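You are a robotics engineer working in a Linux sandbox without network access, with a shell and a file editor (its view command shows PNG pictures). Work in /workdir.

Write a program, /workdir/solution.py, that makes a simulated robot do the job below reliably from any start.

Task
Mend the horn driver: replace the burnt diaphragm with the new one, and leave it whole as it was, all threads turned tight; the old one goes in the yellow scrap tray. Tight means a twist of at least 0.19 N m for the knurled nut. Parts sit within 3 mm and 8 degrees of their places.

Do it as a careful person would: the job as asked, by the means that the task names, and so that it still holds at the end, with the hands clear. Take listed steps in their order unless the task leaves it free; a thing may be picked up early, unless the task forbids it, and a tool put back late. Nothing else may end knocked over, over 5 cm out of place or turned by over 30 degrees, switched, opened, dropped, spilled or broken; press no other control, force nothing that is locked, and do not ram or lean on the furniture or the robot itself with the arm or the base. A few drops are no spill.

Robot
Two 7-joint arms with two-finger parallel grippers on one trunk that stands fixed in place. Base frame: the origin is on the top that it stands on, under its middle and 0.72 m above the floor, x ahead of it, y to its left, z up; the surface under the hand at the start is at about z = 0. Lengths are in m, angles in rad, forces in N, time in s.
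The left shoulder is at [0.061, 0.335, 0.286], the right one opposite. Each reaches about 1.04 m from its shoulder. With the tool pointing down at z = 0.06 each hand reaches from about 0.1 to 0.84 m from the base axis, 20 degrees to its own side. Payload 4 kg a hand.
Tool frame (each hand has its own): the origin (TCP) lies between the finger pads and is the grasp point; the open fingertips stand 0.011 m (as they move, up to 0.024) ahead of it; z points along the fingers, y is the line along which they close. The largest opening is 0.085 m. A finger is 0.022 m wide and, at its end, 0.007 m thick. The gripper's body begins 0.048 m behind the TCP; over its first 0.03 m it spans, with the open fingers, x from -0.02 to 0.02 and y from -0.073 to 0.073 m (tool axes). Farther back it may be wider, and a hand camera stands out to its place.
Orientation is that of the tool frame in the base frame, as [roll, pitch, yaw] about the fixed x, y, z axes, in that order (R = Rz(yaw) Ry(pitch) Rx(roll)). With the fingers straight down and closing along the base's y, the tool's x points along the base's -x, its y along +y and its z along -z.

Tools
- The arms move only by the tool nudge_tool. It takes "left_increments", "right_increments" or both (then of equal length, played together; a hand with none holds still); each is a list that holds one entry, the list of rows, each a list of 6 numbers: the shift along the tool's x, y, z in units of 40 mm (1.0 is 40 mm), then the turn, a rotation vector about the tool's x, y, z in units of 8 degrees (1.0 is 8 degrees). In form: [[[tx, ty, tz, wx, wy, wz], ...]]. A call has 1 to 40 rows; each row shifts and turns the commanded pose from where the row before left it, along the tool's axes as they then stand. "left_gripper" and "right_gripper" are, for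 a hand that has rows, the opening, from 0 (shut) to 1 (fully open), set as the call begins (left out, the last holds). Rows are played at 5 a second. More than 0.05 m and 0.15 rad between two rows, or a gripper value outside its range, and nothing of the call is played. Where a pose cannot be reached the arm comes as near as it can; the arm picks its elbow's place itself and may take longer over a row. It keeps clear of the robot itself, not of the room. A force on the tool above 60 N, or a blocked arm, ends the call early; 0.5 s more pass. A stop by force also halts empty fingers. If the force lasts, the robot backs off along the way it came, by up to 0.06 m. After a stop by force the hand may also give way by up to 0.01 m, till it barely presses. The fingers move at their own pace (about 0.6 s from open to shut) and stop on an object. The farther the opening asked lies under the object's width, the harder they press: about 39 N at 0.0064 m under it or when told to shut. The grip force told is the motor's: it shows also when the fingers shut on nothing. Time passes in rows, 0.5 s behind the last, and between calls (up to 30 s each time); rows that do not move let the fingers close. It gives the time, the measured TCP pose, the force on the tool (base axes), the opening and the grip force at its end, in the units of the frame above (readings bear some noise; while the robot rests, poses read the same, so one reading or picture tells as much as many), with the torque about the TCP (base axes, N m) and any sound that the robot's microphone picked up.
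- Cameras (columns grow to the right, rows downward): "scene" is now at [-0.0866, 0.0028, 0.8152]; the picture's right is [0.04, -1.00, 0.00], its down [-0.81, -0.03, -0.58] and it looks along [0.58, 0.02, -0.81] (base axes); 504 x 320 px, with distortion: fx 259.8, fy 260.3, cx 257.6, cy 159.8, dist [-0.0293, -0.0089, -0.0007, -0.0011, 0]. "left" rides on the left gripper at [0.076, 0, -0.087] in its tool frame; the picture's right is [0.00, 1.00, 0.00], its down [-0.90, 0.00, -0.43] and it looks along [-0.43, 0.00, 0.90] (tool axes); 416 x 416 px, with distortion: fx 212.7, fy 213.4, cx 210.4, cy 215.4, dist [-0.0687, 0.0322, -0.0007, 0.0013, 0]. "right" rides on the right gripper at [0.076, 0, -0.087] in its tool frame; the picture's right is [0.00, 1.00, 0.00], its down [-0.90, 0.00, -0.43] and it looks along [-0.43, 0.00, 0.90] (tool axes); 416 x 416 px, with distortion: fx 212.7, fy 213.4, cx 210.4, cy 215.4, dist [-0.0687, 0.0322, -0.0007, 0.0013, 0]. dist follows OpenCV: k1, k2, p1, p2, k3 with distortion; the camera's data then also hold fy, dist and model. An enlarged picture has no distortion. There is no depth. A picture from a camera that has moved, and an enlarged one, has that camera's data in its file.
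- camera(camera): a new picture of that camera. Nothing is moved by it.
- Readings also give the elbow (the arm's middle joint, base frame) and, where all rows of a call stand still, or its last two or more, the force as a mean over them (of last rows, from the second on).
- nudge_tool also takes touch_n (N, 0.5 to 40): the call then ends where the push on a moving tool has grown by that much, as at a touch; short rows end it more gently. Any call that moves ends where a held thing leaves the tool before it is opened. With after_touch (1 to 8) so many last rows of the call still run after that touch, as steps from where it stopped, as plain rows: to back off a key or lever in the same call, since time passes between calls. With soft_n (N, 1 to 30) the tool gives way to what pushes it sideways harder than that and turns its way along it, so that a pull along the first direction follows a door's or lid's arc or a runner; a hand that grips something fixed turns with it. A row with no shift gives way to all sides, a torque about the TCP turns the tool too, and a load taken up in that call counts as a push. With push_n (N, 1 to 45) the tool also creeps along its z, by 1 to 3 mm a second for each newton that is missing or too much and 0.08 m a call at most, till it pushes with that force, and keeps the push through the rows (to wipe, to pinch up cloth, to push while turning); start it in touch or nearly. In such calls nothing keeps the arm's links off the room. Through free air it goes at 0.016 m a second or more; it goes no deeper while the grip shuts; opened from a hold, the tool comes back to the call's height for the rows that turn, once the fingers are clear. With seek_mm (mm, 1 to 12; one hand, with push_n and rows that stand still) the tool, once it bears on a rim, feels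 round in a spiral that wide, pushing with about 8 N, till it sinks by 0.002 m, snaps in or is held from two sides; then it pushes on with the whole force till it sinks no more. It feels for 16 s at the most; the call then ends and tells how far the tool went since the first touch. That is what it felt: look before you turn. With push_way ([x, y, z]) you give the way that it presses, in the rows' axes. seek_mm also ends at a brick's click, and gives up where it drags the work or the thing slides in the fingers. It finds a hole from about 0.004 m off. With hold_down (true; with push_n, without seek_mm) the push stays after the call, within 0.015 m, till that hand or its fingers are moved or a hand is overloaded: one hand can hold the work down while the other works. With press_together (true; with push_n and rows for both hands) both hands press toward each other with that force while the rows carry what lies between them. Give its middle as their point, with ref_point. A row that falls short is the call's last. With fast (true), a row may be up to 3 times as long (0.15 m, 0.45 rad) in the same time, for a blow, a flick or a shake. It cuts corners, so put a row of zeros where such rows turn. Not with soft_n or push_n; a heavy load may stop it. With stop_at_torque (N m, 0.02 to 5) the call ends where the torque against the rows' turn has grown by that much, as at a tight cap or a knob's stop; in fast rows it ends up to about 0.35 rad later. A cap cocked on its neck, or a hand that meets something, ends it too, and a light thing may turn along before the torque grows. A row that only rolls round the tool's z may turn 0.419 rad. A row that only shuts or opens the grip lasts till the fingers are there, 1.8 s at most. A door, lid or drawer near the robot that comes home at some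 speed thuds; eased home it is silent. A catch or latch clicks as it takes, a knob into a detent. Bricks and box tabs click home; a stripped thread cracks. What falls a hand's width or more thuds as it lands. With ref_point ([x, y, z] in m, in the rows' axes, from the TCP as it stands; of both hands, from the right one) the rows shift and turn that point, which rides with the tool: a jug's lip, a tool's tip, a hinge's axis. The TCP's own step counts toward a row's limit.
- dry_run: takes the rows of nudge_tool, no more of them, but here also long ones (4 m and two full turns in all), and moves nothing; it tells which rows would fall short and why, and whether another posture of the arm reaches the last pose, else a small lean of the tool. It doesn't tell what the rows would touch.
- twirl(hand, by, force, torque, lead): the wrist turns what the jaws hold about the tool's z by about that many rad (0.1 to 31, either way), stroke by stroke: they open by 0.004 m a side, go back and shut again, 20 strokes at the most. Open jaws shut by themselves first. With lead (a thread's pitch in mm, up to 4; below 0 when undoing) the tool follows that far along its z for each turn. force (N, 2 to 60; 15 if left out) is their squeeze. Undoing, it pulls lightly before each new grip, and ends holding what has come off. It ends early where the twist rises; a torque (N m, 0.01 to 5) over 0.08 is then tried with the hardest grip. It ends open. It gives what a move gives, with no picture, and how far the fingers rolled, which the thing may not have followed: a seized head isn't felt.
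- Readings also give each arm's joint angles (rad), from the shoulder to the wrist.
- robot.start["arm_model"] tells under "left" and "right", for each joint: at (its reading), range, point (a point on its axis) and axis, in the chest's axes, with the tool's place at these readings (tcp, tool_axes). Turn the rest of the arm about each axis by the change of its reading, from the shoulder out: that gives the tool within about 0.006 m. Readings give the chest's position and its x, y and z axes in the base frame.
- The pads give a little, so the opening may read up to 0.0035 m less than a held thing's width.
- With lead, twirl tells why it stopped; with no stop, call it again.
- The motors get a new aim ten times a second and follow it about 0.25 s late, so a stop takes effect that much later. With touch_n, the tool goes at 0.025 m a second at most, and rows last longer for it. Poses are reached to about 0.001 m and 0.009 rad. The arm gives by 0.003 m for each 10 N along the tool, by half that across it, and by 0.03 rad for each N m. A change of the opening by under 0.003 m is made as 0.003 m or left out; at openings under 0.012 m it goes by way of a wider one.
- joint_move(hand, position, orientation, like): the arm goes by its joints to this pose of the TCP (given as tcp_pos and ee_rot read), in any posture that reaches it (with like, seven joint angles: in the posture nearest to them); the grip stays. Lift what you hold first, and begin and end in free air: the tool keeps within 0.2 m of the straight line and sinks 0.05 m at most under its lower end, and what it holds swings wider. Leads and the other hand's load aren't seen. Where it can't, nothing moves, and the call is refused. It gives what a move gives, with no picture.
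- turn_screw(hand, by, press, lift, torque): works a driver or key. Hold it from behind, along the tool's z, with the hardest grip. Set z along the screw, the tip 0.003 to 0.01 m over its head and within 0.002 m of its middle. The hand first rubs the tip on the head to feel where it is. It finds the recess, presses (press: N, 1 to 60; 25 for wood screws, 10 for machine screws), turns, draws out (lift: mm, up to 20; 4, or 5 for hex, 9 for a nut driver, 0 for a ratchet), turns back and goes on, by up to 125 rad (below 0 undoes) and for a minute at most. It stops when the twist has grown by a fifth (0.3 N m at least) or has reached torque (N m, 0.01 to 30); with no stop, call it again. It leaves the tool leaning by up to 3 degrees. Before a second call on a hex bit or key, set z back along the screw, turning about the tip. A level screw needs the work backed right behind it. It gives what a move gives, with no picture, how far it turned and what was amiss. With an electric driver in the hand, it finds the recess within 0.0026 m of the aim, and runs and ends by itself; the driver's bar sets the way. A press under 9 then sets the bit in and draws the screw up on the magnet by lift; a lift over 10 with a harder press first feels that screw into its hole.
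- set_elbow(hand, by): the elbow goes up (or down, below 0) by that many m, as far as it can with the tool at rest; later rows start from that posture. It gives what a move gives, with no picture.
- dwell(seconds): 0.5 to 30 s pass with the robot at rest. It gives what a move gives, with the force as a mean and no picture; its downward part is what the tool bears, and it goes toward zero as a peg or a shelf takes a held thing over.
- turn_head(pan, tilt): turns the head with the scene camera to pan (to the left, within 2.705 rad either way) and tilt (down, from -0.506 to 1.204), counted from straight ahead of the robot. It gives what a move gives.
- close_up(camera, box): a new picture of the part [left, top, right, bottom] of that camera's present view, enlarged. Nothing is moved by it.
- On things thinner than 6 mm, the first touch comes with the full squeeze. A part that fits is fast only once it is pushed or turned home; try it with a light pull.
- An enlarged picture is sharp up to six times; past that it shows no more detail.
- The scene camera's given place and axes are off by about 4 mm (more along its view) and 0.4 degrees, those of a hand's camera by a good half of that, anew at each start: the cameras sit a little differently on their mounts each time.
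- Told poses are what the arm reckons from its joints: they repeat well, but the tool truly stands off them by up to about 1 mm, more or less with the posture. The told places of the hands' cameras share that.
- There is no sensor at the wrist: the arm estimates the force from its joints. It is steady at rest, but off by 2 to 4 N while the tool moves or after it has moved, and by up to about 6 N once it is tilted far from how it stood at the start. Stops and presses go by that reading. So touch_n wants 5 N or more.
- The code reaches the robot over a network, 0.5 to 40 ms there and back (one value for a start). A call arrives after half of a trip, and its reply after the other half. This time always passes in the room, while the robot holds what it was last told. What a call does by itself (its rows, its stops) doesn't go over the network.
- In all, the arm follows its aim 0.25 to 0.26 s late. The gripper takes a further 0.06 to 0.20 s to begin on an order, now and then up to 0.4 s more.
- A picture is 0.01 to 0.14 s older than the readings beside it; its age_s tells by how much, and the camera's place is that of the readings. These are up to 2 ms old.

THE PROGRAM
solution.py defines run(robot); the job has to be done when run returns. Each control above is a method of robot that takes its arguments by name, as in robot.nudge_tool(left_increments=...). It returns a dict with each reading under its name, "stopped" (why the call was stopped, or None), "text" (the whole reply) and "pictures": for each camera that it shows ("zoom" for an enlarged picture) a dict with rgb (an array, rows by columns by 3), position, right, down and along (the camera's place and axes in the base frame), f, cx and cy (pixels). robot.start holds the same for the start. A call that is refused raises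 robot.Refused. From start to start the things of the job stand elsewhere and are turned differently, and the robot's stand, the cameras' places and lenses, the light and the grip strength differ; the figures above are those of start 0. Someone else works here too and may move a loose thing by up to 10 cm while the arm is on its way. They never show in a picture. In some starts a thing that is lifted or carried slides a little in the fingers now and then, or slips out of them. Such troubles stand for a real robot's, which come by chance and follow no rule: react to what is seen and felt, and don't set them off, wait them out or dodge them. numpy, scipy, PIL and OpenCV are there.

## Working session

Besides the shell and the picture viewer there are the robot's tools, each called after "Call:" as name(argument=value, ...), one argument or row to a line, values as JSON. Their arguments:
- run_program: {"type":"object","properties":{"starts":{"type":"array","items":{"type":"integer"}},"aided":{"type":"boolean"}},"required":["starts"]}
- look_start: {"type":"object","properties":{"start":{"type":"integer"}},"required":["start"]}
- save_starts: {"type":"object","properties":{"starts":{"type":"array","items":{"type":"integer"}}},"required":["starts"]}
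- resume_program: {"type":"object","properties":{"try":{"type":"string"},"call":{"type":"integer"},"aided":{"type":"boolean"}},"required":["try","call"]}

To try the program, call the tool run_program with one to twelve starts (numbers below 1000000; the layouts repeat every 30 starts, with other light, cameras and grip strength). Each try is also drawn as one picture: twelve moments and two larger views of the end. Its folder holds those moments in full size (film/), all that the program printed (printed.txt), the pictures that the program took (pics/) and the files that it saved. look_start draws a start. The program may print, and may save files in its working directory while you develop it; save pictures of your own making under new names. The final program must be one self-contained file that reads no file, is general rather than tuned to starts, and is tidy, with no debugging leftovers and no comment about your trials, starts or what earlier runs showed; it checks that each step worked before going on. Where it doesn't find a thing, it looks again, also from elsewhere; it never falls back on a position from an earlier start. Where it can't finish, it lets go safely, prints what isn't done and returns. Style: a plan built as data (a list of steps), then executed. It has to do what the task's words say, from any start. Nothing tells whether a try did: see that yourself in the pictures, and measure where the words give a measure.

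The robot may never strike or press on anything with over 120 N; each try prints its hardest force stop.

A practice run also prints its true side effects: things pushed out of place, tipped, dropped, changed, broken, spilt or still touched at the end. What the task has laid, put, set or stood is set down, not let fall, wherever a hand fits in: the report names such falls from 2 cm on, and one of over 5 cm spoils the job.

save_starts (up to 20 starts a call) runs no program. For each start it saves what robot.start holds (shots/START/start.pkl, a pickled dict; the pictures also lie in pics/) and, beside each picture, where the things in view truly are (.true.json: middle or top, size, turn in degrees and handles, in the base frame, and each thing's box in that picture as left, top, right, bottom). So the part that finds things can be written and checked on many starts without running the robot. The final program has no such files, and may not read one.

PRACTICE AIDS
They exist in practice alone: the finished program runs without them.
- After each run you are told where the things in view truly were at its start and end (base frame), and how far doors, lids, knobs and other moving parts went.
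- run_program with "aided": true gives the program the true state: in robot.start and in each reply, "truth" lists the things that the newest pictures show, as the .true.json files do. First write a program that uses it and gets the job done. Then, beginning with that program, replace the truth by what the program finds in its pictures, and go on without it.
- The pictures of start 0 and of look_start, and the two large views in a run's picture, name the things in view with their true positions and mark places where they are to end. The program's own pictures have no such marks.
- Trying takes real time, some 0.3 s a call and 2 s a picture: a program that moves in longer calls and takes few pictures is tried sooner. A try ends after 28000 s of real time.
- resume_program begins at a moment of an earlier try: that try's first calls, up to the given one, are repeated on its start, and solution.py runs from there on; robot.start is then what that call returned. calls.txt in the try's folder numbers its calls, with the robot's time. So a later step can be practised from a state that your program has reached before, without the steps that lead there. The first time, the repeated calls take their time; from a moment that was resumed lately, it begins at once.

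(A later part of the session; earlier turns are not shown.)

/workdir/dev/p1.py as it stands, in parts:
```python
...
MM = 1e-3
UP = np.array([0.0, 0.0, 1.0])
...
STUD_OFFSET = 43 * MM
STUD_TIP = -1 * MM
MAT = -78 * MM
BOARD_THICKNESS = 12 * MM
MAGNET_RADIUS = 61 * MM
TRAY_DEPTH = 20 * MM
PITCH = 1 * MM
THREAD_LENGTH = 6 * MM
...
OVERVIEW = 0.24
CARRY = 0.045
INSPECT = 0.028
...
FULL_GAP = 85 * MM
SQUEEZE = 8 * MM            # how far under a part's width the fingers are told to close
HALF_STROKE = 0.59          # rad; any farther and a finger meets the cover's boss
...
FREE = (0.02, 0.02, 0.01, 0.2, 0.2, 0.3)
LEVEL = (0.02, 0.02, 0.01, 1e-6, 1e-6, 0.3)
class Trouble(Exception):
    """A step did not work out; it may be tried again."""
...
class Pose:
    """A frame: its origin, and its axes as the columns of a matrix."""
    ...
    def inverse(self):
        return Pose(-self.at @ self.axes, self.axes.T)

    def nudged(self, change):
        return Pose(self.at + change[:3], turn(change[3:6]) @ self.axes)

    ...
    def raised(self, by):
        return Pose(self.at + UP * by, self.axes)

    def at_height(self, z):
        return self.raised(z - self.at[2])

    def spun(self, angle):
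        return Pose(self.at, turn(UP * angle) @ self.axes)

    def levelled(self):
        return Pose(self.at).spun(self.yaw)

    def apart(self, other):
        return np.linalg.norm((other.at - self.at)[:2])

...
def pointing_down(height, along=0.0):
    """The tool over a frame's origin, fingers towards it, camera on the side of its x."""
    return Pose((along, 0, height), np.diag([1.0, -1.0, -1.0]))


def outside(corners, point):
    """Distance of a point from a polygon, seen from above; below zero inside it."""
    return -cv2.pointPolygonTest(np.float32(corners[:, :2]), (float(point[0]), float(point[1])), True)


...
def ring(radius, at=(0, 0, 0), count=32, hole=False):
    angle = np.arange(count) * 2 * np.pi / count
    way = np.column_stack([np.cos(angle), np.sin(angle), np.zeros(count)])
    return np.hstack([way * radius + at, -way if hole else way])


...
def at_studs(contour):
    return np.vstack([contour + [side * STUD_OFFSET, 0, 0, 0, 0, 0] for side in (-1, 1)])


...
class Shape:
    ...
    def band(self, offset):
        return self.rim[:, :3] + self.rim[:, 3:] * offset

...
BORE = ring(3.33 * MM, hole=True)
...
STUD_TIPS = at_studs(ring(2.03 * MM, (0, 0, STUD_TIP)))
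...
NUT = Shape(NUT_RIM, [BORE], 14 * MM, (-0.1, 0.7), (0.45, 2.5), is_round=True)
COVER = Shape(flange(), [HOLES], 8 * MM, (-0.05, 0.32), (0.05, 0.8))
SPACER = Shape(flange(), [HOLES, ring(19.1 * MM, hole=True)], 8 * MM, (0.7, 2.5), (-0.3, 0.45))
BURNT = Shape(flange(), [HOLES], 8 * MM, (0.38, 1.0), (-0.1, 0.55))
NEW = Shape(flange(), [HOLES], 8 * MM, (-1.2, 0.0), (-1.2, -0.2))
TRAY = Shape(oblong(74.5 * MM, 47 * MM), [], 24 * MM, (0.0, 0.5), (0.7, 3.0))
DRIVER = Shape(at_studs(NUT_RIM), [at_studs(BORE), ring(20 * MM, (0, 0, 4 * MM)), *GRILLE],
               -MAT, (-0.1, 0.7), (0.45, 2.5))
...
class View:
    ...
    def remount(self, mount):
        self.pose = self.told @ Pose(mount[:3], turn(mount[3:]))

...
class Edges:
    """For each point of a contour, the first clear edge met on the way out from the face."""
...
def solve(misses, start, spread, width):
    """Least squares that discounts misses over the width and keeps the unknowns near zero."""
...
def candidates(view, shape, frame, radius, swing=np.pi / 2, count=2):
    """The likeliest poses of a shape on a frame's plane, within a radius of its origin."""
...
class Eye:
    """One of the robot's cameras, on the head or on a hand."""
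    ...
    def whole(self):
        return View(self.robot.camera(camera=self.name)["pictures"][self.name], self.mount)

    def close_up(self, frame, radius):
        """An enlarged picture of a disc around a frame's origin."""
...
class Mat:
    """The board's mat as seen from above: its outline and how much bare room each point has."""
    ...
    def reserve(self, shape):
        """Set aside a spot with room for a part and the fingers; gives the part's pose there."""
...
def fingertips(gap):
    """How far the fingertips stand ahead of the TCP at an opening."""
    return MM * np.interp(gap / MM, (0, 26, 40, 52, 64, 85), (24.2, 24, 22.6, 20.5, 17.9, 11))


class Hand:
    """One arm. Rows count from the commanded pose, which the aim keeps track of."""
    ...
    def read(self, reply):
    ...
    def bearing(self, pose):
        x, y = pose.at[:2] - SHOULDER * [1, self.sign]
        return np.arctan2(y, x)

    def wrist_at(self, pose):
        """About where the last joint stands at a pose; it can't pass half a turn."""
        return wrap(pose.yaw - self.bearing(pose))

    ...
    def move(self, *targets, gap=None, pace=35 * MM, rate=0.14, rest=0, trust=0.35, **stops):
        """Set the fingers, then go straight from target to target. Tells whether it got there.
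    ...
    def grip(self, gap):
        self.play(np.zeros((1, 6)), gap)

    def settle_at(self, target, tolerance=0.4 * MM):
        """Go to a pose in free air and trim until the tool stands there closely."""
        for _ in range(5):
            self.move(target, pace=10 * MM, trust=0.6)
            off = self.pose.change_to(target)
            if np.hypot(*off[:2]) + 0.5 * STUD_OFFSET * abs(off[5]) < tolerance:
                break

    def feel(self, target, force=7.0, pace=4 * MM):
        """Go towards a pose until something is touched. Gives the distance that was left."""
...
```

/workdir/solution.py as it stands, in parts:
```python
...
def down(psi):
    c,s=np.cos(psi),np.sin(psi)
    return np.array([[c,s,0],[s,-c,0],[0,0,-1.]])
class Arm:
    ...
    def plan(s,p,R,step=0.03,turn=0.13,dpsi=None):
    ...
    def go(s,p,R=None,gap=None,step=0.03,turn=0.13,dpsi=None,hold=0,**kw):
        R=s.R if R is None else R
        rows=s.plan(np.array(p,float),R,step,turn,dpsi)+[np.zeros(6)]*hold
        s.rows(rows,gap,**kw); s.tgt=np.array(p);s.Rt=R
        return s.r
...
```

```bash
cd /workdir/dev; cat > p2.py <<'E'


# ---------------------------------------------------------------- the job

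SHAPES = {"near nut": NUT, "far nut": NUT, "cover": COVER, "spacer": SPACER,
          "burnt diaphragm": BURNT, "new diaphragm": NEW, "scrap tray": TRAY}

# Where each part belongs, in the driver's frame.
SEATS = {"near nut": (-STUD_OFFSET, 0, 0), "far nut": (STUD_OFFSET, 0, 0),
         "cover": (0, 0, -14 * MM), "spacer": (0, 0, -22 * MM),
         "burnt diaphragm": (0, 0, -30 * MM), "new diaphragm": (0, 0, -30 * MM)}


class Job:
    """What is known about the work, and the steps of the plan."""

    def __init__(self, robot):
        self.robot = robot
        self.hand = self.eye = None
        self.driver = None      # frame between the tops of the tightened nuts
        self.mat = None
        self.places = {}        # where each part was last seen
        self.spots = {}         # where parts are to be laid aside
        self.held = None        # name of the part in the fingers
        self.hold = None        # its pose in the tool's frame

    def seat(self, name):
        return self.driver @ Pose(SEATS[name])

    def level(self, height):
        return self.driver.at[2] + height

    # ------------------------------------------------------------ getting about

    def travel(self, target, gap=None, rest=0):
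        """Go to a pose over the top of the work: up, across, down."""
        aim = self.hand.aim
        height = max(self.level(CARRY), aim.at[2], target.at[2])
        way = [aim.at_height(height), target.at_height(height)]
        way = [pose for pose, end in zip(way, (aim, target)) if height - end.at[2] > MM] + [target]
        if not self.hand.move(*way, gap=gap, rate=0.14 if self.held else 0.26, rest=rest):
            raise Trouble("the hand did not get where it was sent")

    def handy(self, poses):
        """Of several tool poses, one within the wrist's range that has the camera over the mat."""
        def cost(pose):
            wrist = abs(self.hand.wrist_at(pose))
            overhang = outside(self.mat.outline, (pose @ self.eye.offset).at) if self.mat else 0.0
            return 0.1 * wrist + 6 * max(0.0, wrist - 2.65) + 25 * max(0.0, overhang)
        return min(poses, key=cost)

    def overview(self, shift=(0, 0, 0), other_side=False):
        """A picture of the whole board from high above."""
        above = self.driver @ Pose(shift) @ pointing_down(OVERVIEW)
        sides = sorted((above.spun(np.pi / 2), above.spun(-np.pi / 2)),
                       key=lambda pose: abs(self.hand.wrist_at(pose)))
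        self.travel(sides[other_side], gap=None if self.held else FULL_GAP, rest=1)
        return self.eye.whole()

    # ------------------------------------------------------------ finding things

    def see(self, name, guess, radius, swing=np.pi / 2):
        """Measure a part near a guess, from where the hand is."""
        shape = SHAPES[name]
        view = self.eye.close_up(guess, shape.radius + radius)
        return measure(view, shape, guess, radius, swing, LEVEL if shape is TRAY else FREE)

    def spot_in(self, view, name):
        """Pick a part out of an overview and confirm it in a close-up."""
        shape = SHAPES[name]
        twins = [place for other, place in self.places.items()
                 if other != name and SHAPES[other] is shape]
        for floor, radius in ((MAT, 0.3), (MAT - BOARD_THICKNESS, 0.3), (MAT / 2, 0.1), (MAT / 6, 0.08)):
            for guess in candidates(view, shape, self.driver.raised(floor + shape.thickness), radius, count=4):
                pose = self.see(name, guess, 15 * MM, swing=0.35)
                if (pose and self.level(MAT - 20 * MM) < pose.at[2] < self.level(30 * MM)
                        and pose.tilt < 0.8 and all(pose.apart(twin) > shape.radius for twin in twins)):
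                    return pose
        return None

    def search(self, name):
        """Look for a part on and around the board, from one place after another."""
        for shift, other_side in (((0, 0, 0), False), ((0.08, 0, 0), True), ((-0.08, 0, 0), True)):
            pose = self.spot_in(self.overview(shift, other_side), name)
            if pose:
                self.places[name] = pose
                return pose
        raise Trouble(f"the {name} is nowhere to be seen")

    def locate(self, name):
        """Measure a loose part from close by; search for it if it isn't where it was."""
        for _ in range(3):
            guess = self.places[name]
            grasp = self.grasp_for(name, guess.levelled())
            self.travel((grasp @ Pose((-25 * MM, 0, 0))).raised(70 * MM), gap=FULL_GAP, rest=1)
            pose = self.see(name, guess, 18 * MM)
            if pose:
                self.places[name] = pose
                return pose
            self.search(name)
        raise Trouble(f"the {name} can't be made out from close by")

    def find_driver(self):
        """The driver's rough pose, by the head's camera."""
        height = BOARD_THICKNESS - MAT
        for pan in (0.0, 0.7, -0.7):
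            self.robot.turn_head(pan=pan, tilt=0.95)
            self.robot.dwell(seconds=0.5)
            head = Eye(self.robot, "scene")
            for distance in (0.3, 0.6):
                patch = Pose((0, 0, height)).spun(pan) @ Pose((distance, 0, 0))
                for guess in candidates(head.close_up(patch, 0.25), DRIVER, patch, 0.2, count=3):
                    pose = measure(head.close_up(guess, 0.08), DRIVER, guess, 15 * MM, 0.35, LEVEL)
                    if pose:
                        return pose.at_height(height)
        raise Trouble("the horn driver is nowhere to be seen")

    def look_at_stack(self, name):
        """From the pose for fitting a plate: measure the studs anew, and the plate on them."""
        self.travel(self.driver @ pointing_down(INSPECT), gap=FULL_GAP, rest=2)
        view = self.eye.close_up(self.driver.raised(-14 * MM), 62 * MM)
        studs, share = fit(view, STUD_TIPS, self.driver, (MM, MM, 0.05 * MM, 1e-6, 1e-6, 0.02), (0.9, 0.6, 0.35))
        if share > 0.7 and studs.apart(self.driver) < 1.2 * MM:
            self.driver = studs.at_height(self.driver.at[2])
        return measure(view, SHAPES[name], self.seat(name), 4 * MM, swing=0.0)

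    def is_seated(self, name, pose):
        seat = self.seat(name)
        return bool(pose and pose.apart(seat) < 2.5 * MM and pose.tilt < 0.06
                    and abs(pose.at[2] - seat.at[2]) < 2.5 * MM)

    # ------------------------------------------------------------ taking and putting

    def grasp_for(self, name, pose):
        """The tool's pose for taking a part across its width."""
        shape = SHAPES[name]
        lean = np.cross(UP, pose.axes[:, 2])
        angle = 0.0 if pose.tilt < 0.05 else max(min(pose.tilt, 0.23), pose.tilt - 0.12)
        frame = pose.nudged(np.r_[0, 0, 0, lean / (np.linalg.norm(lean) + 1e-9) * (angle - pose.tilt)])
        depth = shape.thickness - (3 * MM if shape.is_round else 2.2 * MM)
        count = 12 if shape.is_round else 2
        grasps = [frame @ pointing_down(fingertips(shape.width) - depth).spun(spin)
                  for spin in np.arange(count) * 2 * np.pi / count]

        tips = np.array([(x * 11 * MM, y * (shape.width / 2 + 11 * MM), fingertips(shape.width))
                         for x in (-1, 1) for y in (-1, 1)])
        things = [place(SHAPES[other].band(0)) for other, place in self.places.items() if other != name]
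        things.append(self.driver(ring(MAGNET_RADIUS + 10 * MM)[:, :3]))
        rooms = [min(15 * MM, *(abs(outside(thing, tip)) for thing in things for tip in grasp(tips)))
                 for grasp in grasps]
        grasp = self.handy([grasp for grasp, room in zip(grasps, rooms) if room > max(rooms) - MM])
        floor = pose(shape.band(0) - UP * shape.thickness)[:, 2].min()
        return grasp @ Pose((0, 0, min(0.0, grasp(tips)[:, 2].min() - floor - 0.5 * MM)))

    def close_on(self, name, pose):
        """Shut the fingers on a part that is at a pose."""
        self.hand.grip(SHAPES[name].width - SQUEEZE)
        self.held, self.hold = name, self.hand.pose.inverse() @ pose
        self.hold.at[1] = 0.0
        self.check_grip()

    def check_grip(self):
        if abs(self.hand.gap - SHAPES[self.held].width) > 4 * MM:
            raise Trouble(f"the {self.held} is not in the fingers")

    def look_in_hand(self):
        """Measure how the held part sits in the fingers."""
        self.check_grip()
        for radius in (6 * MM, 25 * MM):
            pose = self.see(self.held, self.hand.pose @ self.hold, radius, swing=0.3)
            if pose:
                self.hold = self.hand.pose.inverse() @ pose
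                return
        raise Trouble(f"the {self.held} can't be made out in the fingers")

    def take(self, name, pose):
        """Grip a part that was just measured, and lift it clear."""
        shape = SHAPES[name]
        grasp = self.grasp_for(name, pose)
        self.travel(grasp @ Pose((0, 0, -32 * MM)), gap=shape.width + 10 * MM)
        if self.hand.feel(grasp) > 2 * MM:
            raise Trouble(f"the fingers met something on the way to the {name}")
        self.close_on(name, pose)
        clear = max(15 * MM, self.level(8 * MM) + shape.thickness - pose.at[2])
        on_studs = pose.apart(self.driver) < MAGNET_RADIUS
        self.hand.move(self.hand.aim.raised(clear), pace=(5 if on_studs else 15) * MM, rest=1)
        self.look_in_hand()

    def take_squarely(self, name):
        """Pick a loose part up; set it down and take it again if it hangs badly."""
        shape = SHAPES[name]
        for _ in range(3):
            self.take(name, self.locate(name))
            if self.holds_squarely():
                return
            self.set_down(self.spots.get(name) or self.mat.reserve(shape))
        raise Trouble(f"the {name} won't sit squarely in the fingers")

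    def holds_squarely(self):
        shape = SHAPES[self.held]
        depth = fingertips(shape.width) - self.hold.at[2]
        return self.hold.tilt < 0.09 and abs(self.hold.at[0]) < 7 * MM and depth > 3 * MM

    def carrying(self, pose):
        """The tool's pose that brings the held part to a pose."""
        if SHAPES[self.held].is_round:
            return (pose.spun(self.hold.yaw)) @ self.hold.inverse()
        return pose.spun(np.pi * (self.hold.axes[0, 0] < 0)) @ self.hold.inverse()

    def let_go(self):
        self.places[self.held] = self.hand.pose @ self.hold
        self.hand.grip(SHAPES[self.held].width + 8 * MM)
        self.held = None
        self.hand.move(self.hand.aim.raised(30 * MM), pace=15 * MM)

    def lower_onto(self, spot):
        """Lower the held part, which is over a spot, till it bears; then let go."""
        tool = self.handy([self.carrying(spot), self.carrying(spot.spun(np.pi))])
        self.travel(tool.raised(30 * MM))
        self.check_grip()
        early = self.hand.feel(tool.raised(-6 * MM), pace=3 * MM) - 6 * MM
        self.check_grip()
        if early > 5 * MM:
            raise Trouble(f"something lies where the {self.held} was to go")
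        self.let_go()

    def set_down(self, spot):
        self.travel(self.handy([self.carrying(spot), self.carrying(spot.spun(np.pi))]).raised(60 * MM), rest=1)
        self.look_in_hand()
        self.lower_onto(spot)

    def plan_spots(self, view):
        """Share the bare mat out among the parts that are still to come off."""
        taken = [place(SHAPES[name].band(0)) for name, place in self.places.items() if name != self.held]
        self.mat = Mat(view, self.driver.raised(MAT), taken)
        for name in ("cover", "spacer", "near nut", "far nut"):
            if name == self.held or self.places[name].apart(self.driver) < MAGNET_RADIUS:
                self.spots[name] = self.mat.reserve(SHAPES[name])

    def slip_onto_studs(self, name, spin=0.0):
        """Bring the held part's holes over the studs and slide it down. Gives its height over its seat."""
        shape, seat = SHAPES[name], self.seat(name).spun(spin)
        entry = seat.at_height(self.level(STUD_TIP) + shape.thickness)
        self.travel(self.carrying(entry.raised(8 * MM)), rest=2)
        for x, y in ((0, 0), (0, 0), (1, 0), (-1, 0), (0, 1), (0, -1)):
            self.look_in_hand()
            shift = Pose((x * MM, y * MM, 0))
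            self.hand.settle_at(self.carrying((entry @ shift).raised(2 * MM)))
            self.check_grip()
            height = self.hand.feel(self.carrying((seat @ shift).raised(-MM)), force=6.0, pace=2 * MM) - MM
            self.check_grip()
            if seat.at[2] + height < entry.at[2] - 4 * MM:
                return height
            self.hand.move(self.hand.aim.raised(7 * MM), rest=2)
        raise Trouble(f"the {name} does not go onto the studs")

    # ------------------------------------------------------------ turning nuts

    def on_nut(self, name, height, spin):
        """The tool's pose for gripping a nut that stands so high over its seat."""
        return (self.seat(name) @ pointing_down(fingertips(NUT.width) - 11 * MM + height)).spun(spin)

    def stroke(self, name, height, way):
        """Swing back with open fingers, grip, and turn a nut: way 1 undoes it, -1 does it up."""
        rise = way * PITCH * HALF_STROKE / np.pi
        swung = self.hand.move(self.on_nut(name, height, -way * HALF_STROKE), gap=NUT.width + 5 * MM,
                               rate=0.42, trust=0.2)
        if not (swung and self.hand.move(self.on_nut(name, height + rise, way * HALF_STROKE),
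                                         gap=NUT.width - SQUEEZE, rate=0.42, trust=0.0)):
            raise Trouble(f"the hand was stopped at the {name}")
        return height + rise

    # ------------------------------------------------------------ steps

    def survey(self):
        """Find the driver, choose the hand, and find the mat, the tray and the new diaphragm."""
        self.driver = self.find_driver()
        if not self.hand:
            hands = [Hand(self.robot, side) for side in ("left", "right")]
            self.hand, idle = hands if self.driver.at[1] > 0 else hands[::-1]
            aside = Pose((0.32, idle.sign * 0.48, 0.42), idle.aim.axes)
            idle.move(idle.aim.at_height(0.42), aside.spun(idle.bearing(aside) - idle.bearing(idle.aim)))
            self.eye = Eye(self.robot, self.hand.side, self.hand)
        if abs(self.hand.wrist_at(self.driver)) > np.pi / 2:
            self.driver = self.driver.spun(np.pi)
        view = self.overview()
        pose = measure(self.eye.close_up(self.driver, 0.09), DRIVER, self.driver, 30 * MM, 0.35, LEVEL)
        if not pose:
            raise Trouble("the hand's camera doesn't find the driver")
        self.driver = pose.at_height(self.driver.at[2])
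        self.places = {name: self.seat(name) for name in SEATS if name != "new diaphragm"}
        found = {name: self.spot_in(view, name) for name in ("new diaphragm", "scrap tray")}
        for name, pose in found.items():
            self.places[name] = pose or self.search(name)
        self.plan_spots(view)

    def calibrate(self):
        """Work out the camera's mount and the driver's pose from views of the nuts and a touch."""
        bores, sightings = at_studs(BORE), []
        for spin, height, along in ((1.4, 0.16, -0.04), (-1.4, 0.05, -0.03), (0.0, 0.1, -0.06), (0.0, INSPECT, 0.0)):
            spin *= -np.sign(self.hand.wrist_at(self.driver))
            self.travel(self.driver.spun(spin) @ pointing_down(height, along), gap=FULL_GAP, rest=2)
            view = self.eye.close_up(self.driver, 64 * MM)
            pose = measure(view, DRIVER, self.driver, 14 * MM, 0.1, LEVEL)
            if not pose:
                raise Trouble("the nuts can't be made out from close by")
            pose = fit(view, bores, pose, FREE, (1, 0.6, 0.35))[0]
            sightings.append(Edges(view, pose, bores, 0.35 * MM))

        tips = fingertips(0.0)
        over_nut = self.driver @ pointing_down(tips, STUD_OFFSET + 3 * MM)
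        self.travel(over_nut.raised(20 * MM))
        self.hand.grip(0.0)
        if self.hand.feel(over_nut.raised(-8 * MM), pace=1.5 * MM) < 2 * MM:
            raise Trouble("the nut's top wasn't felt")
        top = self.hand.pose.at[2] - tips
        self.hand.move(over_nut.raised(20 * MM))
        guess = self.driver.at_height(top)

        def driver(x):
            return guess.nudged(np.r_[x[6:8], 0, 0, 0, x[8]])

        def misses(x):
            for edges in sightings:
                edges.view.remount(x[:6])
            return np.concatenate([edges.misses(driver(x)) / edges.scale / MM for edges in sightings])

        x = np.zeros(9)
        for width in (20.0, 0.5):
            x = solve(misses, x, [3 * MM] * 3 + [0.006] * 3 + [0.02, 0.02, 0.2], width)
        if np.median(np.abs(misses(x))) > 0.3 or np.abs(x[:3]).max() > 10 * MM:
            raise Trouble("the views of the nuts don't agree")
        self.eye.mount, self.driver = x[:6], driver(x)

    def unscrew(self, name):
        """Undo a nut and lay it on the mat."""
        self.plan_spots(self.overview())
        self.travel(self.on_nut(name, 25 * MM, -HALF_STROKE), gap=NUT.width + 5 * MM)
        if self.hand.feel(self.on_nut(name, 0.0, -HALF_STROKE)) > 2 * MM:
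            raise Trouble(f"the fingers met something on the way to the {name}")
        height = 0.0
        for _ in range(70):
            height = self.stroke(name, min(height, THREAD_LENGTH), 1)
            if height > THREAD_LENGTH:
                before = self.hand.pose.at[2]
                self.hand.move(self.hand.aim.raised(4 * MM), trust=0.0)
                if self.hand.pose.at[2] - before > 2.3 * MM:
                    break
                self.hand.move(self.hand.aim.raised(-4 * MM), trust=0.0)
        else:
            raise Trouble(f"the {name} doesn't come off")
        self.close_on(name, self.seat(name).raised(height + 4 * MM))
        self.hand.move(self.hand.aim.raised(12 * MM), pace=4 * MM, rest=1)
        self.look_in_hand()
        self.set_down(self.spots[name])

    def lift_off(self, name):
        pose = self.look_at_stack(name)
        if self.is_seated(name, pose):
            self.take(name, pose.levelled().at_height(self.seat(name).at[2]))
        else:
            self.take(name, self.locate(name))

    def lay_aside(self, name):
        """Lift a plate off the studs and lay it on the mat."""
        self.plan_spots(self.overview())
        self.lift_off(name)
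        self.set_down(self.spots[name])

    def scrap(self, name):
        """Lift a plate off the studs and lay it in the tray."""
        tray = self.search("scrap tray")
        self.lift_off(name)
        self.set_down(tray.at_height(self.level(MAT) + TRAY.thickness - TRAY_DEPTH + SHAPES[name].thickness))

    def put_on(self, name):
        """Put a plate onto the studs."""
        self.take_squarely(name)
        self.slip_onto_studs(name)
        self.let_go()
        if not self.is_seated(name, self.look_at_stack(name)):
            raise Trouble(f"the {name} isn't on its seat")

    def start_nut(self, name):
        self.take_squarely(name)
        self.slip_onto_studs(name, HALF_STROKE)


PLAN = [
    ("survey",),
    ("calibrate",),
    ("unscrew", "near nut"),
    ("unscrew", "far nut"),
    ("lay_aside", "cover"),
    ("lay_aside", "spacer"),
    ("scrap", "burnt diaphragm"),
    ("put_on", "new diaphragm"),
    ("put_on", "spacer"),
    ("put_on", "cover"),
    ("start_nut", "near nut"),
]
E
cat > harness.py <<'E'

# ======================================================= development harness (not part of the final program)
import pickle, base64, time, traceback, copy
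np.set_printoptions(precision=2,suppress=True,linewidth=220)
Pose.__repr__=lambda s:'(%.1f %.1f %.1f y%.1f t%.1f,%.1f)'%(*(s.at*1000),np.degrees(s.yaw),*np.degrees(s.axes[:2,2]))
LOG=open('log.txt','w')
class Spy:
    n=0; clock=0; last=None
    def __init__(s,robot): s.r=robot; s.start=robot.start; s.Refused=robot.Refused
    def __getattr__(s,k):
        f=getattr(s.r,k)
        def g(**a):
            Spy.n+=1
            r=f(**a); Spy.clock=r.get('clock',Spy.clock); Spy.last=r
            if 'clock' in r:
                ex=[l for l in r['text'].split('\n') if not l.startswith(('left','right','chest','head','clock'))]
                if ex: log('  !',[e[:110] for e in ex])
            return r
        return g
def log(*a): print('#%d %.0fs'%(Spy.n,Spy.clock),*a,file=LOG,flush=True)
NAMES={id(v):k for k,v in list(globals().items()) if isinstance(v,Shape)}
TRUE={'NUT':'knurled nut','COVER':'driver cover','SPACER':'fibre spacer','BURNT':'burnt diaphragm','NEW':'diaphragm','TRAY':'scrap tray','DRIVER':'driver magnet'}
_fit=fit; SH=[]
def fit(*a,**k):
    r=_fit(*a,**k); SH.append(round(float(r[1]),2))
    if a[1] is STUD_TIPS: log('  studs',r)
    return r
_measure=measure
def measure(view,shape,guess,*a,**k):
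    SH.clear(); t=time.process_time(); r=_measure(view,shape,guess,*a,**k)
    tr=[(t_['centre'][:2],t_['foot_top_z'],t_['yaw'],t_['tilt']) for t_ in (Spy.last or {}).get('truth',[]) if t_['name']==TRUE.get(NAMES[id(shape)])]
    log('  measure',NAMES[id(shape)],guess,'->',r,SH[:10],tr or '','cpu%.1f'%(time.process_time()-t)); return r
_play=Hand.play
def play(s,rows,gap=None,**k):
    r=_play(s,rows,gap,**k); log('    play',len(rows),gap and round(gap*1000,1),k or '',r,s.pose,'gap%.1f'%(s.gap*1000),s.force,s.torque,'q7 %.2f'%s.wrist); return r
Hand.play=play
def traced(cls,name,after=lambda s:''):
    f=getattr(cls,name)
    def g(s,*a,**k):
        r=f(s,*a,**k); log('  '+name,*[x for x in a if isinstance(x,(str,Pose))],'->',r,after(s)); return r
    setattr(cls,name,g)
traced(Hand,'feel'); traced(Hand,'settle_at',lambda s:s.pose); traced(Job,'look_in_hand',lambda s:s.hold)
traced(Job,'calibrate',lambda s:(s.eye.mount*1000,s.driver))
def _spots(s):
    cv2.imwrite('mat_%03d.png'%Spy.n,s.mat.bare*255); return s.spots
traced(Job,'plan_spots',_spots)
def flat(o):
    if isinstance(o,Pose): return ('P',o.at,o.axes)
    if isinstance(o,dict): return {k:flat(v) for k,v in o.items()}
    if isinstance(o,Mat): return ('M',flat({k:v for k,v in o.__dict__.items() if k!='grid'}))
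    return o
def unflat(o):
    if isinstance(o,tuple) and o[0]=='P': return Pose(*o[1:])
    if isinstance(o,tuple) and o[0]=='M':
        m=Mat.__new__(Mat); m.__dict__=unflat(o[1]); c=len(m.bare)//2
        x,y=np.meshgrid(*[np.arange(-c,c+1)*Mat.CELL]*2); m.grid=np.dstack([x,y,0*x]); return m
    if isinstance(o,dict): return {k:unflat(v) for k,v in o.items()}
    return o
def save_state(job,i):
    if not job.eye: return
    d={k:v for k,v in job.__dict__.items() if k not in ('robot','hand','eye','idle')}
    pickle.dump(flat(dict(job=d,side=job.hand.side,aim=job.hand.aim,mount=job.eye.mount,n=Spy.n,step=i)),open('state_%02d.pkl'%i,'wb'))
    log('STATE',i,'call',Spy.n)
def restore(job,robot):
    import zlib
    d=unflat(pickle.loads(zlib.decompress(base64.b64decode(STATE)))); Spy.n=d['n']
    job.__dict__.update(d['job']); job.hand=Hand(robot,d['side']); job.hand.aim=d['aim']
    job.eye=Eye(robot,d['side'],job.hand); job.eye.mount=d['mount']
    return d['step']
def run(robot):
    robot=Spy(robot); job=Job(robot); first=restore(job,robot) if STATE else 0
    t0=time.time()
    try:
        for i,(step,*args) in list(enumerate(PLAN))[first:LAST]:
            log('STEP',step,args,'real %.0f'%(time.time()-t0))
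            if 'carry_out' in globals():
                if not carry_out(job,step,args): print('FAILED',step,args); return
            else: getattr(job,step)(*args)
            save_state(job,i+1)
        if 'extra' in globals(): extra(job,robot)
        print('finished; real %.0f'%(time.time()-t0))
    except Exception:
        print(traceback.format_exc()[-700:]); log(traceback.format_exc())
E
cat > build.py <<'E'
import sys,base64,zlib,argparse
a=argparse.ArgumentParser();a.add_argument('--state');a.add_argument('--last',type=int,default=99);a.add_argument('--extra');a.add_argument('--final',action='store_true');a=a.parse_args()
D='/workdir/dev/'
s=open(D+'p1.py').read()+open(D+'p2.py').read()
if not a.final:
    s+=open(D+'harness.py').read()
    s+='STATE=%r\nLAST=%d\n'%(base64.b64encode(zlib.compress(open(a.state,'rb').read())) if a.state else None,a.last)
    if a.extra: s+=open(D+a.extra).read()
compile(s,'s','exec')
open('/workdir/solution.py','w').write(s)
E
cat > x1.py <<'E'
def extra(job,robot):
    log('STEP pick')
    job.take_squarely('new diaphragm')
    job.travel(job.carrying(job.driver.raised(0.03)),rest=2)
    job.look_in_hand()
    job.set_down(job.spots['cover'])
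    job.locate('new diaphragm')
E
python3 build.py --last 2 --extra x1.py
```

```text
(no output)
```

Call:
run_program(
  starts=[1,4],
  aided=true,
)

```text
start 1: the program ran to its end; ended at 44 s after 31 calls; force stops 0; side effects: hd diaphragm is still touched; picture: runs/008_start1/film.png
truly, at the start (base frame, m): diaphragm middle [0.427, 0.106, 0.016], turned 176.0 degrees; fibre spacer middle [0.515, -0.07, 0.064], turned 0.0 degrees; driver cover middle [0.515, -0.07, 0.081], turned 0.0 degrees; knurled nut middle [0.472, -0.07, 0.083], turned 0.0 degrees; knurled nut middle [0.558, -0.07, 0.083], turned 0.0 degrees; burnt diaphragm middle [0.515, -0.07, 0.059], turned 0.0 degrees; yellow scrap tray top [0.64, 0.038, 0.016], turned 0.0 degrees; driver magnet middle [0.515, -0.07, 0.051], turned 0.0 degrees; driver leaflet middle [0.536, 0.269, 0.133], turned 2.0 degrees; driver job board middle [0.515, -0.04, 0.006], turned 0.0 degrees; teal t-shirt middle [0.138, 0.162, 0.026], its own corners (two of the hem, then the upper outer ends) [[0.19, 0.268, 0.002], [0.095, 0.174, 0.002], [0.126, 0.171, 0.006], [0.227, 0.206, 0.001]], the middle of its top edge [0.123, 0.096, 0.004], 22% lying open; scrap tray middle [0.64, 0.038, 0.024], turned 0.0 degrees
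truly, at the end (base frame, m): diaphragm middle [0.427, 0.106, 0.103], turned 176.0 degrees; fibre spacer middle [0.515, -0.07, 0.064], turned 0.0 degrees; driver cover middle [0.515, -0.07, 0.081], turned 0.0 degrees; knurled nut middle [0.472, -0.07, 0.083], turned 0.0 degrees; burnt diaphragm middle [0.515, -0.07, 0.059], turned 0.0 degrees; yellow scrap tray top [0.64, 0.038, 0.016], turned 0.0 degrees; driver leaflet middle [0.536, 0.269, 0.133], turned 2.0 degrees; driver job board middle [0.515, -0.04, 0.006], turned 0.0 degrees; driver magnet middle [0.515, -0.07, 0.051], turned 0.0 degrees; scrap tray middle [0.64, 0.038, 0.024], turned 0.0 degrees; teal t-shirt middle [0.138, 0.162, 0.026], its own corners (two of the hem, then the upper outer ends) [[0.19, 0.268, 0.002], [0.095, 0.174, 0.002], [0.126, 0.171, 0.006], [0.227, 0.206, 0.001]], the middle of its top edge [0.123, 0.096, 0.004], 22% lying open
Traceback (most recent call last):
  File "solution.py", line 1003, in run
    if 'extra' in globals(): extra(job,robot)
                             ~~~~~^^^^^^^^^^^
  File "solution.py", line 1011, in extra
    job.take_squarely('new diaphragm')
    ~~~~~~~~~~~~~~~~~^^^^^^^^^^^^^^^^^
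  File "solution.py", line 718, in take_squarely
    self.set_down(self.spots.get(name) or self.mat.reserve(shape))
                                          ~~~~~~~~~~~~~~~~^^^^^^^
  File "solution.py", line 422, in reserve
    raise Trouble("there is no room on the mat")
<run_path>.Trouble: there is no room on the mat

start 4: the program ran to its end; ended at 14 s after 33 calls; force stops 0; side effects: none; picture: runs/008_start4/film.png
truly, at the start (base frame, m): diaphragm middle [0.227, 0.13, 0.019], turned 45.0 degrees; fibre spacer middle [0.23, -0.015, 0.064], turned -90.0 degrees; driver cover middle [0.23, -0.015, 0.081], turned -90.0 degrees; knurled nut middle [0.23, 0.028, 0.083], turned -90.0 degrees; knurled nut middle [0.23, -0.058, 0.083], turned -90.0 degrees; burnt diaphragm middle [0.23, -0.015, 0.059], turned -90.0 degrees; yellow scrap tray top [0.338, -0.14, 0.016], turned -90.0 degrees; scrap tray middle [0.338, -0.14, 0.024], turned -90.0 degrees; driver leaflet middle [0.586, -0.071, 0.133], turned -89.0 degrees; yellow duster middle [0.401, -0.411, 0.017], its own corners [[0.402, -0.505, 0.001], [0.387, -0.399, 0.001], [0.468, -0.315, 0.001], [0.467, -0.492, 0.001]], 30% lying open; teal t-shirt middle [0.462, 0.362, 0.026], its own corners (two of the hem, then the upper outer ends) [[0.568, 0.31, 0.002], [0.474, 0.405, 0.002], [0.471, 0.374, 0.006], [0.506, 0.273, 0.001]], the middle of its top edge [0.396, 0.377, 0.004], 22% lying open; driver magnet middle [0.23, -0.015, 0.051], turned -90.0 degrees; driver job board middle [0.26, -0.015, 0.006], turned -90.0 degrees
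truly, at the end (base frame, m): diaphragm middle [0.227, 0.13, 0.019], turned 45.0 degrees; fibre spacer middle [0.23, -0.015, 0.064], turned -90.0 degrees; driver cover middle [0.23, -0.015, 0.081], turned -90.0 degrees; knurled nut middle [0.23, 0.028, 0.083], turned -90.0 degrees; knurled nut middle [0.23, -0.058, 0.083], turned -90.0 degrees; burnt diaphragm middle [0.23, -0.015, 0.059], turned -90.0 degrees; yellow scrap tray top [0.338, -0.14, 0.016], turned -90.0 degrees; scrap tray middle [0.338, -0.14, 0.024], turned -90.0 degrees; driver leaflet middle [0.586, -0.071, 0.133], turned -89.0 degrees; yellow duster middle [0.401, -0.411, 0.017], its own corners [[0.402, -0.505, 0.001], [0.387, -0.399, 0.001], [0.468, -0.315, 0.001], [0.467, -0.492, 0.001]], 30% lying open; teal t-shirt middle [0.462, 0.362, 0.026], its own corners (two of the hem, then the upper outer ends) [[0.568, 0.31, 0.002], [0.474, 0.405, 0.002], [0.471, 0.374, 0.006], [0.506, 0.273, 0.001]], the middle of its top edge [0.396, 0.377, 0.004], 22% lying open; driver magnet middle [0.23, -0.015, 0.051], turned -90.0 degrees; driver job board middle [0.26, -0.015, 0.006], turned -90.0 degrees
Traceback (most recent call last):
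  File "solution.py", line 1001, in run
    else: getattr(job,step)(*args)
          ~~~~~~~~~~~~~~~~~^^^^^^^
  File "solution.py", line 799, in survey
    self.driver = self.find_driver()
                  ~~~~~~~~~~~~~~~~^^
  File "solution.py", line 638, in find_driver
    raise Trouble("the horn driver is nowhere to be seen")
<run_path>.Trouble: the horn driver is nowhere to be seen
```

```bash
cd /workdir; ls runs; ls runs/008*; cut -c1-250 runs/008*/log.txt
```

```text
003_start4
004_start0
005_start0
006_start0
007_start0
008_start1
008_start4
runs/008_start1:
calls.txt
film
film.png
log.txt
mat_012.png
pics
printed.txt
solution.py
state_01.pkl
state_02.pkl

runs/008_start4:
calls.txt
film
film.png
log.txt
pics
printed.txt
solution.py
#0 0s STEP survey [] real 0
#5 2s   measure DRIVER (501.0 -70.5 90.0 y0.0 t0.0,0.0) -> (516.8 -73.6 81.6 y0.0 t0.0,-0.0) [0.86] [([0.515, -0.07], [0.012, 0.089], 0.0, 0)] cpu0.0
#6 7s     play 13 None  True (319.6 479.6 420.1 y-112.9 t0.2,0.0) gap85.2 [ 0.6 -0.5  2.5] [-0.05  0.15  0.02] q7 -2.48
#8 10s     play 11 85.0 {'fast': True} True (516.1 -73.3 329.9 y90.2 t0.0,0.0) gap85.2 [-2.3 -1.2  0.3] [ 0.11 -0.37  0.11] q7 1.10
#10 10s   measure DRIVER (516.8 -73.6 90.0 y0.0 t0.0,-0.0) -> (516.9 -66.0 93.3 y-0.3 t0.0,-0.0) [0.91] [([0.515, -0.07], [0.012, 0.089], 0.0, 0)] cpu0.1
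#11 10s   measure NEW (429.2 109.9 20.0 y-5.3 t0.0,-0.0) -> (429.7 111.2 19.2 y-3.8 t0.5,20.2) [0.87] [([0.427, 0.106], [-0.001, 0.033], 176.0, 20)] cpu0.1
#12 10s   measure TRAY (643.4 42.9 36.0 y-0.3 t0.0,-0.0) -> (647.4 43.9 19.8 y-0.2 t0.0,-0.0) [0.78] [([0.64, 0.038], [0.012, 0.036], 0.0, 0)] cpu0.1
#12 10s   plan_spots -> None {'cover': (413.3 20.5 20.0 y-0.3 t0.0,-0.0), 'spacer': (386.8 -85.4 20.0 y134.7 t0.0,-0.0), 'near nut': (664.8 -98.7 26.0 y-0.3 t0.0,-0.0), 'far nut': (515.4 38.0 26.0 y89.7 t0.0,-0.0)}
#12 10s STATE 1 call 12
#12 10s STEP calibrate [] real 17
#13 16s     play 7 85.0 {'fast': True} True (509.6 -105.3 249.9 y79.9 t-0.1,-0.2) gap85.2 [-0.8 -2.4  1.6] [ 0.5  -0.27 -0.15] q7 0.98
#14 16s   measure DRIVER (516.9 -66.0 90.0 y-0.3 t0.0,-0.0) -> (517.8 -66.7 93.3 y-0.2 t0.0,-0.0) [0.91] [([0.515, -0.07], [0.012, 0.089], 0.0, 0)] cpu0.0
#15 21s     play 18 85.0 {'fast': True} True (511.7 -36.5 139.5 y-80.5 t0.1,0.1) gap85.2 [-1.2 -2.2  1.7] [ 0.36 -0.34  0.05] q7 -1.51
#16 21s   measure DRIVER (516.9 -66.0 90.0 y-0.3 t0.0,-0.0) -> (513.7 -73.4 93.4 y-0.3 t0.0,0.0) [0.78] [([0.515, -0.07], [0.012, 0.089], 0.0, 0)] cpu0.0
#17 24s     play 11 85.0 {'fast': True} True (457.1 -65.1 190.2 y-0.4 t0.1,0.0) gap85.2 [0.6 0.  0.1] [-0.01 -0.09 -0.2 ] q7 -0.50
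#18 24s   measure DRIVER (516.9 -66.0 90.0 y-0.3 t0.0,-0.0) -> (518.7 -72.1 93.6 y-0.3 t0.0,-0.0) [0.89] [([0.515, -0.07], [0.012, 0.089], 0.0, 0)] cpu0.0
#19 26s     play 8 85.0 {'fast': True} True (517.0 -65.7 117.8 y-0.4 t0.0,0.0) gap85.2 [-0.6 -1.   0.4] [ 0.18 -0.43  0.05] q7 -0.43
#20 26s   measure DRIVER (516.9 -66.0 90.0 y-0.3 t0.0,-0.0) -> (518.2 -71.8 92.6 y-0.2 t-0.0,-0.0) [0.8] [([0.515, -0.07], [0.012, 0.089], 0.0, 0)] cpu0.1
#21 27s     play 3 None {'fast': True} True (562.5 -66.1 133.8 y0.0 t-0.2,-0.1) gap85.2 [-2.3 -2.9  0.9] [ 0.29 -0.53 -0.26] q7 -0.39
#22 29s     play 1 0.0  True (562.8 -66.0 134.1 y-0.1 t-0.2,-0.0) gap0.0 [-2.1 -0.8  1.1] [-0.19 -0.44 -0.19] q7 -0.39
#23 33s   ! ['stopped in row 18 (right hand): the force on the tool changed by as much as was asked; the commanded pose now ']
#23 33s     play 19 None {'touch_n': 7.0} False (563.1 -66.0 113.8 y-0.1 t-0.2,-0.0) gap0.0 [-2.1 -2.3  0.8] [ 0.3  -0.32 -0.08] q7 -0.39
#23 33s   feel (562.9 -66.2 106.2 y-0.3 t-0.0,0.0) -> 0.00759917227518825 
#24 34s     play 1 None  True (563.5 -66.0 134.2 y-0.1 t-0.1,-0.0) gap0.0 [-0.7 -1.4 -0.3] [ 0.18 -0.21 -0.2 ] q7 -0.39
#24 34s   calibrate -> None (array([-1.9 ,  0.93,  4.26, -4.5 , -0.07, -2.11]), (515.1 -69.9 89.6 y-0.1 t0.0,-0.0))
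#24 34s STATE 2 call 24
#24 34s STEP pick
#25 37s     play 10 85.0 {'fast': True} True (403.8 113.0 104.6 y-3.4 t0.1,-0.1) gap85.2 [ 0.2 -0.6  0.6] [ 0.22 -0.01  0.  ] q7 -0.87
#26 37s   measure NEW (429.7 111.2 19.2 y-3.8 t0.5,20.2) -> (427.0 106.0 17.1 y-3.8 t-0.4,20.0) [0.91] [([0.427, 0.106], [-0.001, 0.033], 176.0, 20)] cpu0.1
#27 39s     play 6 61.6 {'fast': True} True (426.6 117.2 62.2 y-4.2 t0.2,-13.5) gap61.2 [-0.3 -1.2  2.2] [ 0.28 -0.04  0.06] q7 -0.97
#28 41s     play 8 None {'touch_n': 7.0} True (426.5 109.5 30.9 y-4.2 t0.2,-13.5) gap61.2 [-1.1 -1.2  0.6] [ 0.14 -0.3  -0.01] q7 -0.97
#28 41s   feel (427.0 109.5 31.4 y-3.9 t0.3,-13.4) -> -0.0005216038517953367 
#29 42s     play 1 43.6  True (427.5 109.7 32.1 y-3.7 t0.4,-13.5) gap51.6 [-1.1 -1.  -0.1] [ 0.02 -0.19 -0.13] q7 -0.96
#30 44s     play 7 None  True (426.9 109.7 119.2 y-3.7 t0.4,-13.5) gap51.6 [-1.1 -1.6  0.5] [ 0.07 -0.17  0.1 ] q7 -0.95
#31 44s   measure NEW (426.4 106.1 104.2 y-3.8 t-0.4,20.0) -> (426.9 106.8 103.7 y-4.0 t-0.1,19.5) [0.85] [([0.427, 0.106], [0.086, 0.12], 176.0, 19)] cpu0.0
#31 44s   look_in_hand -> None (-0.2 -0.8 15.7 y0.3 t-0.1,-6.2)
#31 44s Traceback (most recent call last):
  File "solution.py", line 1003, in run
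    if 'extra' in globals(): extra(job,robot)
                             ~~~~~^^^^^^^^^^^
  File "solution.py", line 1011, in extra
    job.take_squarely('new diaphragm')
    ~~~~~~~~~~~~~~~~~^^^^^^^^^^^^^^^^^
  File "solution.py", line 718, in take_squarely
    self.set_down(self.spots.get(name) or self.mat.reserve(shape))
                                          ~~~~~~~~~~~~~~~~^^^^^^^
  File "solution.py", line 422, in reserve
    raise Trouble("there is no room on the mat")
<run_path>.Trouble: there is no room on the mat

#0 0s STEP survey [] real 0
#5 2s   measure DRIVER (336.0 -111.0 90.0 y-90.0 t0.0,0.0) -> None [0.33, 0.19] [([0.23, -0.015], [0.012, 0.089], -90.0, 0)] cpu0.1
#6 2s   measure DRIVER (336.0 -142.5 90.0 y-90.0 t0.0,0.0) -> None [0.33, 0.34] [([0.23, -0.015], [0.012, 0.089], -90.0, 0)] cpu0.1
#7 2s   measure DRIVER (223.5 -15.0 90.0 y90.0 t0.0,0.0) -> None [0.84, 0.42] [([0.23, -0.015], [0.012, 0.089], -90.0, 0)] cpu0.1
#9 2s   measure DRIVER (541.5 -46.5 90.0 y75.0 t0.0,0.0) -> None [0.46, 0.3] [([0.23, -0.015], [0.012, 0.089], -90.0, 0)] cpu0.1
#10 2s   measure DRIVER (489.0 -196.5 90.0 y85.0 t0.0,0.0) -> None [0.43, 0.28] [([0.23, -0.015], [0.012, 0.089], -90.0, 0)] cpu0.1
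#11 2s   measure DRIVER (570.0 1.5 90.0 y-85.0 t0.0,0.0) -> None [0.27, 0.36] [([0.23, -0.015], [0.012, 0.089], -90.0, 0)] cpu0.1
#16 7s   measure DRIVER (222.1 -16.9 90.0 y90.1 t0.0,0.0) -> None [0.9, 0.38] [([0.23, -0.015], [0.012, 0.089], -90.0, 0)] cpu0.1
#17 7s   measure DRIVER (199.5 -20.3 90.0 y115.1 t0.0,0.0) -> None [0.48, 0.3] [([0.23, -0.015], [0.012, 0.089], -90.0, 0)] cpu0.1
#18 7s   measure DRIVER (264.2 -22.6 90.0 y90.1 t0.0,0.0) -> None [0.18] [([0.23, -0.015], [0.012, 0.089], -90.0, 0)] cpu0.0
#20 7s   measure DRIVER (638.0 439.3 90.0 y100.1 t0.0,0.0) -> None [0.4, 0.35] [([0.23, -0.015], [0.012, 0.089], -90.0, 0)] cpu0.1
#21 7s   measure DRIVER (416.2 546.7 90.0 y15.1 t0.0,0.0) -> None [0.29, 0.22] [([0.23, -0.015], [0.012, 0.089], -90.0, 0)] cpu0.1
#22 7s   measure DRIVER (620.0 439.8 90.0 y75.1 t0.0,0.0) -> None [0.37, 0.27] [([0.23, -0.015], [0.012, 0.089], -90.0, 0)] cpu0.1
#27 12s   measure DRIVER (227.7 -11.4 90.0 y-90.1 t0.0,0.0) -> None [0.26, 0.42] [([0.23, -0.015], [0.012, 0.089], -90.0, 0)] cpu0.1
#28 12s   measure DRIVER (339.7 -113.6 90.0 y-90.1 t0.0,0.0) -> None [0.3, 0.23] [([0.23, -0.015], [0.012, 0.089], -90.0, 0)] cpu0.1
#29 12s   measure DRIVER (339.5 -148.7 90.0 y-90.1 t0.0,0.0) -> None [0.3, 0.18] [([0.23, -0.015], [0.012, 0.089], -90.0, 0)] cpu0.1
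#31 12s   measure DRIVER (499.0 -183.0 90.0 y-90.1 t0.0,0.0) -> None [0.38, 0.31] [([0.23, -0.015], [0.012, 0.089], -90.0, 0)] cpu0.1
#32 12s   measure DRIVER (308.5 -420.7 90.0 y-70.1 t0.0,0.0) -> None [0.22, 0.32] [([0.23, -0.015], [0.012, 0.089], -90.0, 0)] cpu0.1
#33 12s   measure DRIVER (307.0 -352.7 90.0 y-110.1 t0.0,0.0) -> None [0.26, 0.34] [([0.23, -0.015], [0.012, 0.089], -90.0, 0)] cpu0.1
#33 12s Traceback (most recent call last):
  File "solution.py", line 1001, in run
    else: getattr(job,step)(*args)
          ~~~~~~~~~~~~~~~~~^^^^^^^
  File "solution.py", line 799, in survey
    self.driver = self.find_driver()
                  ~~~~~~~~~~~~~~~~^^
  File "solution.py", line 638, in find_driver
    raise Trouble("the horn driver is nowhere to be seen")
<run_path>.Trouble: the horn driver is nowhere to be seen
```

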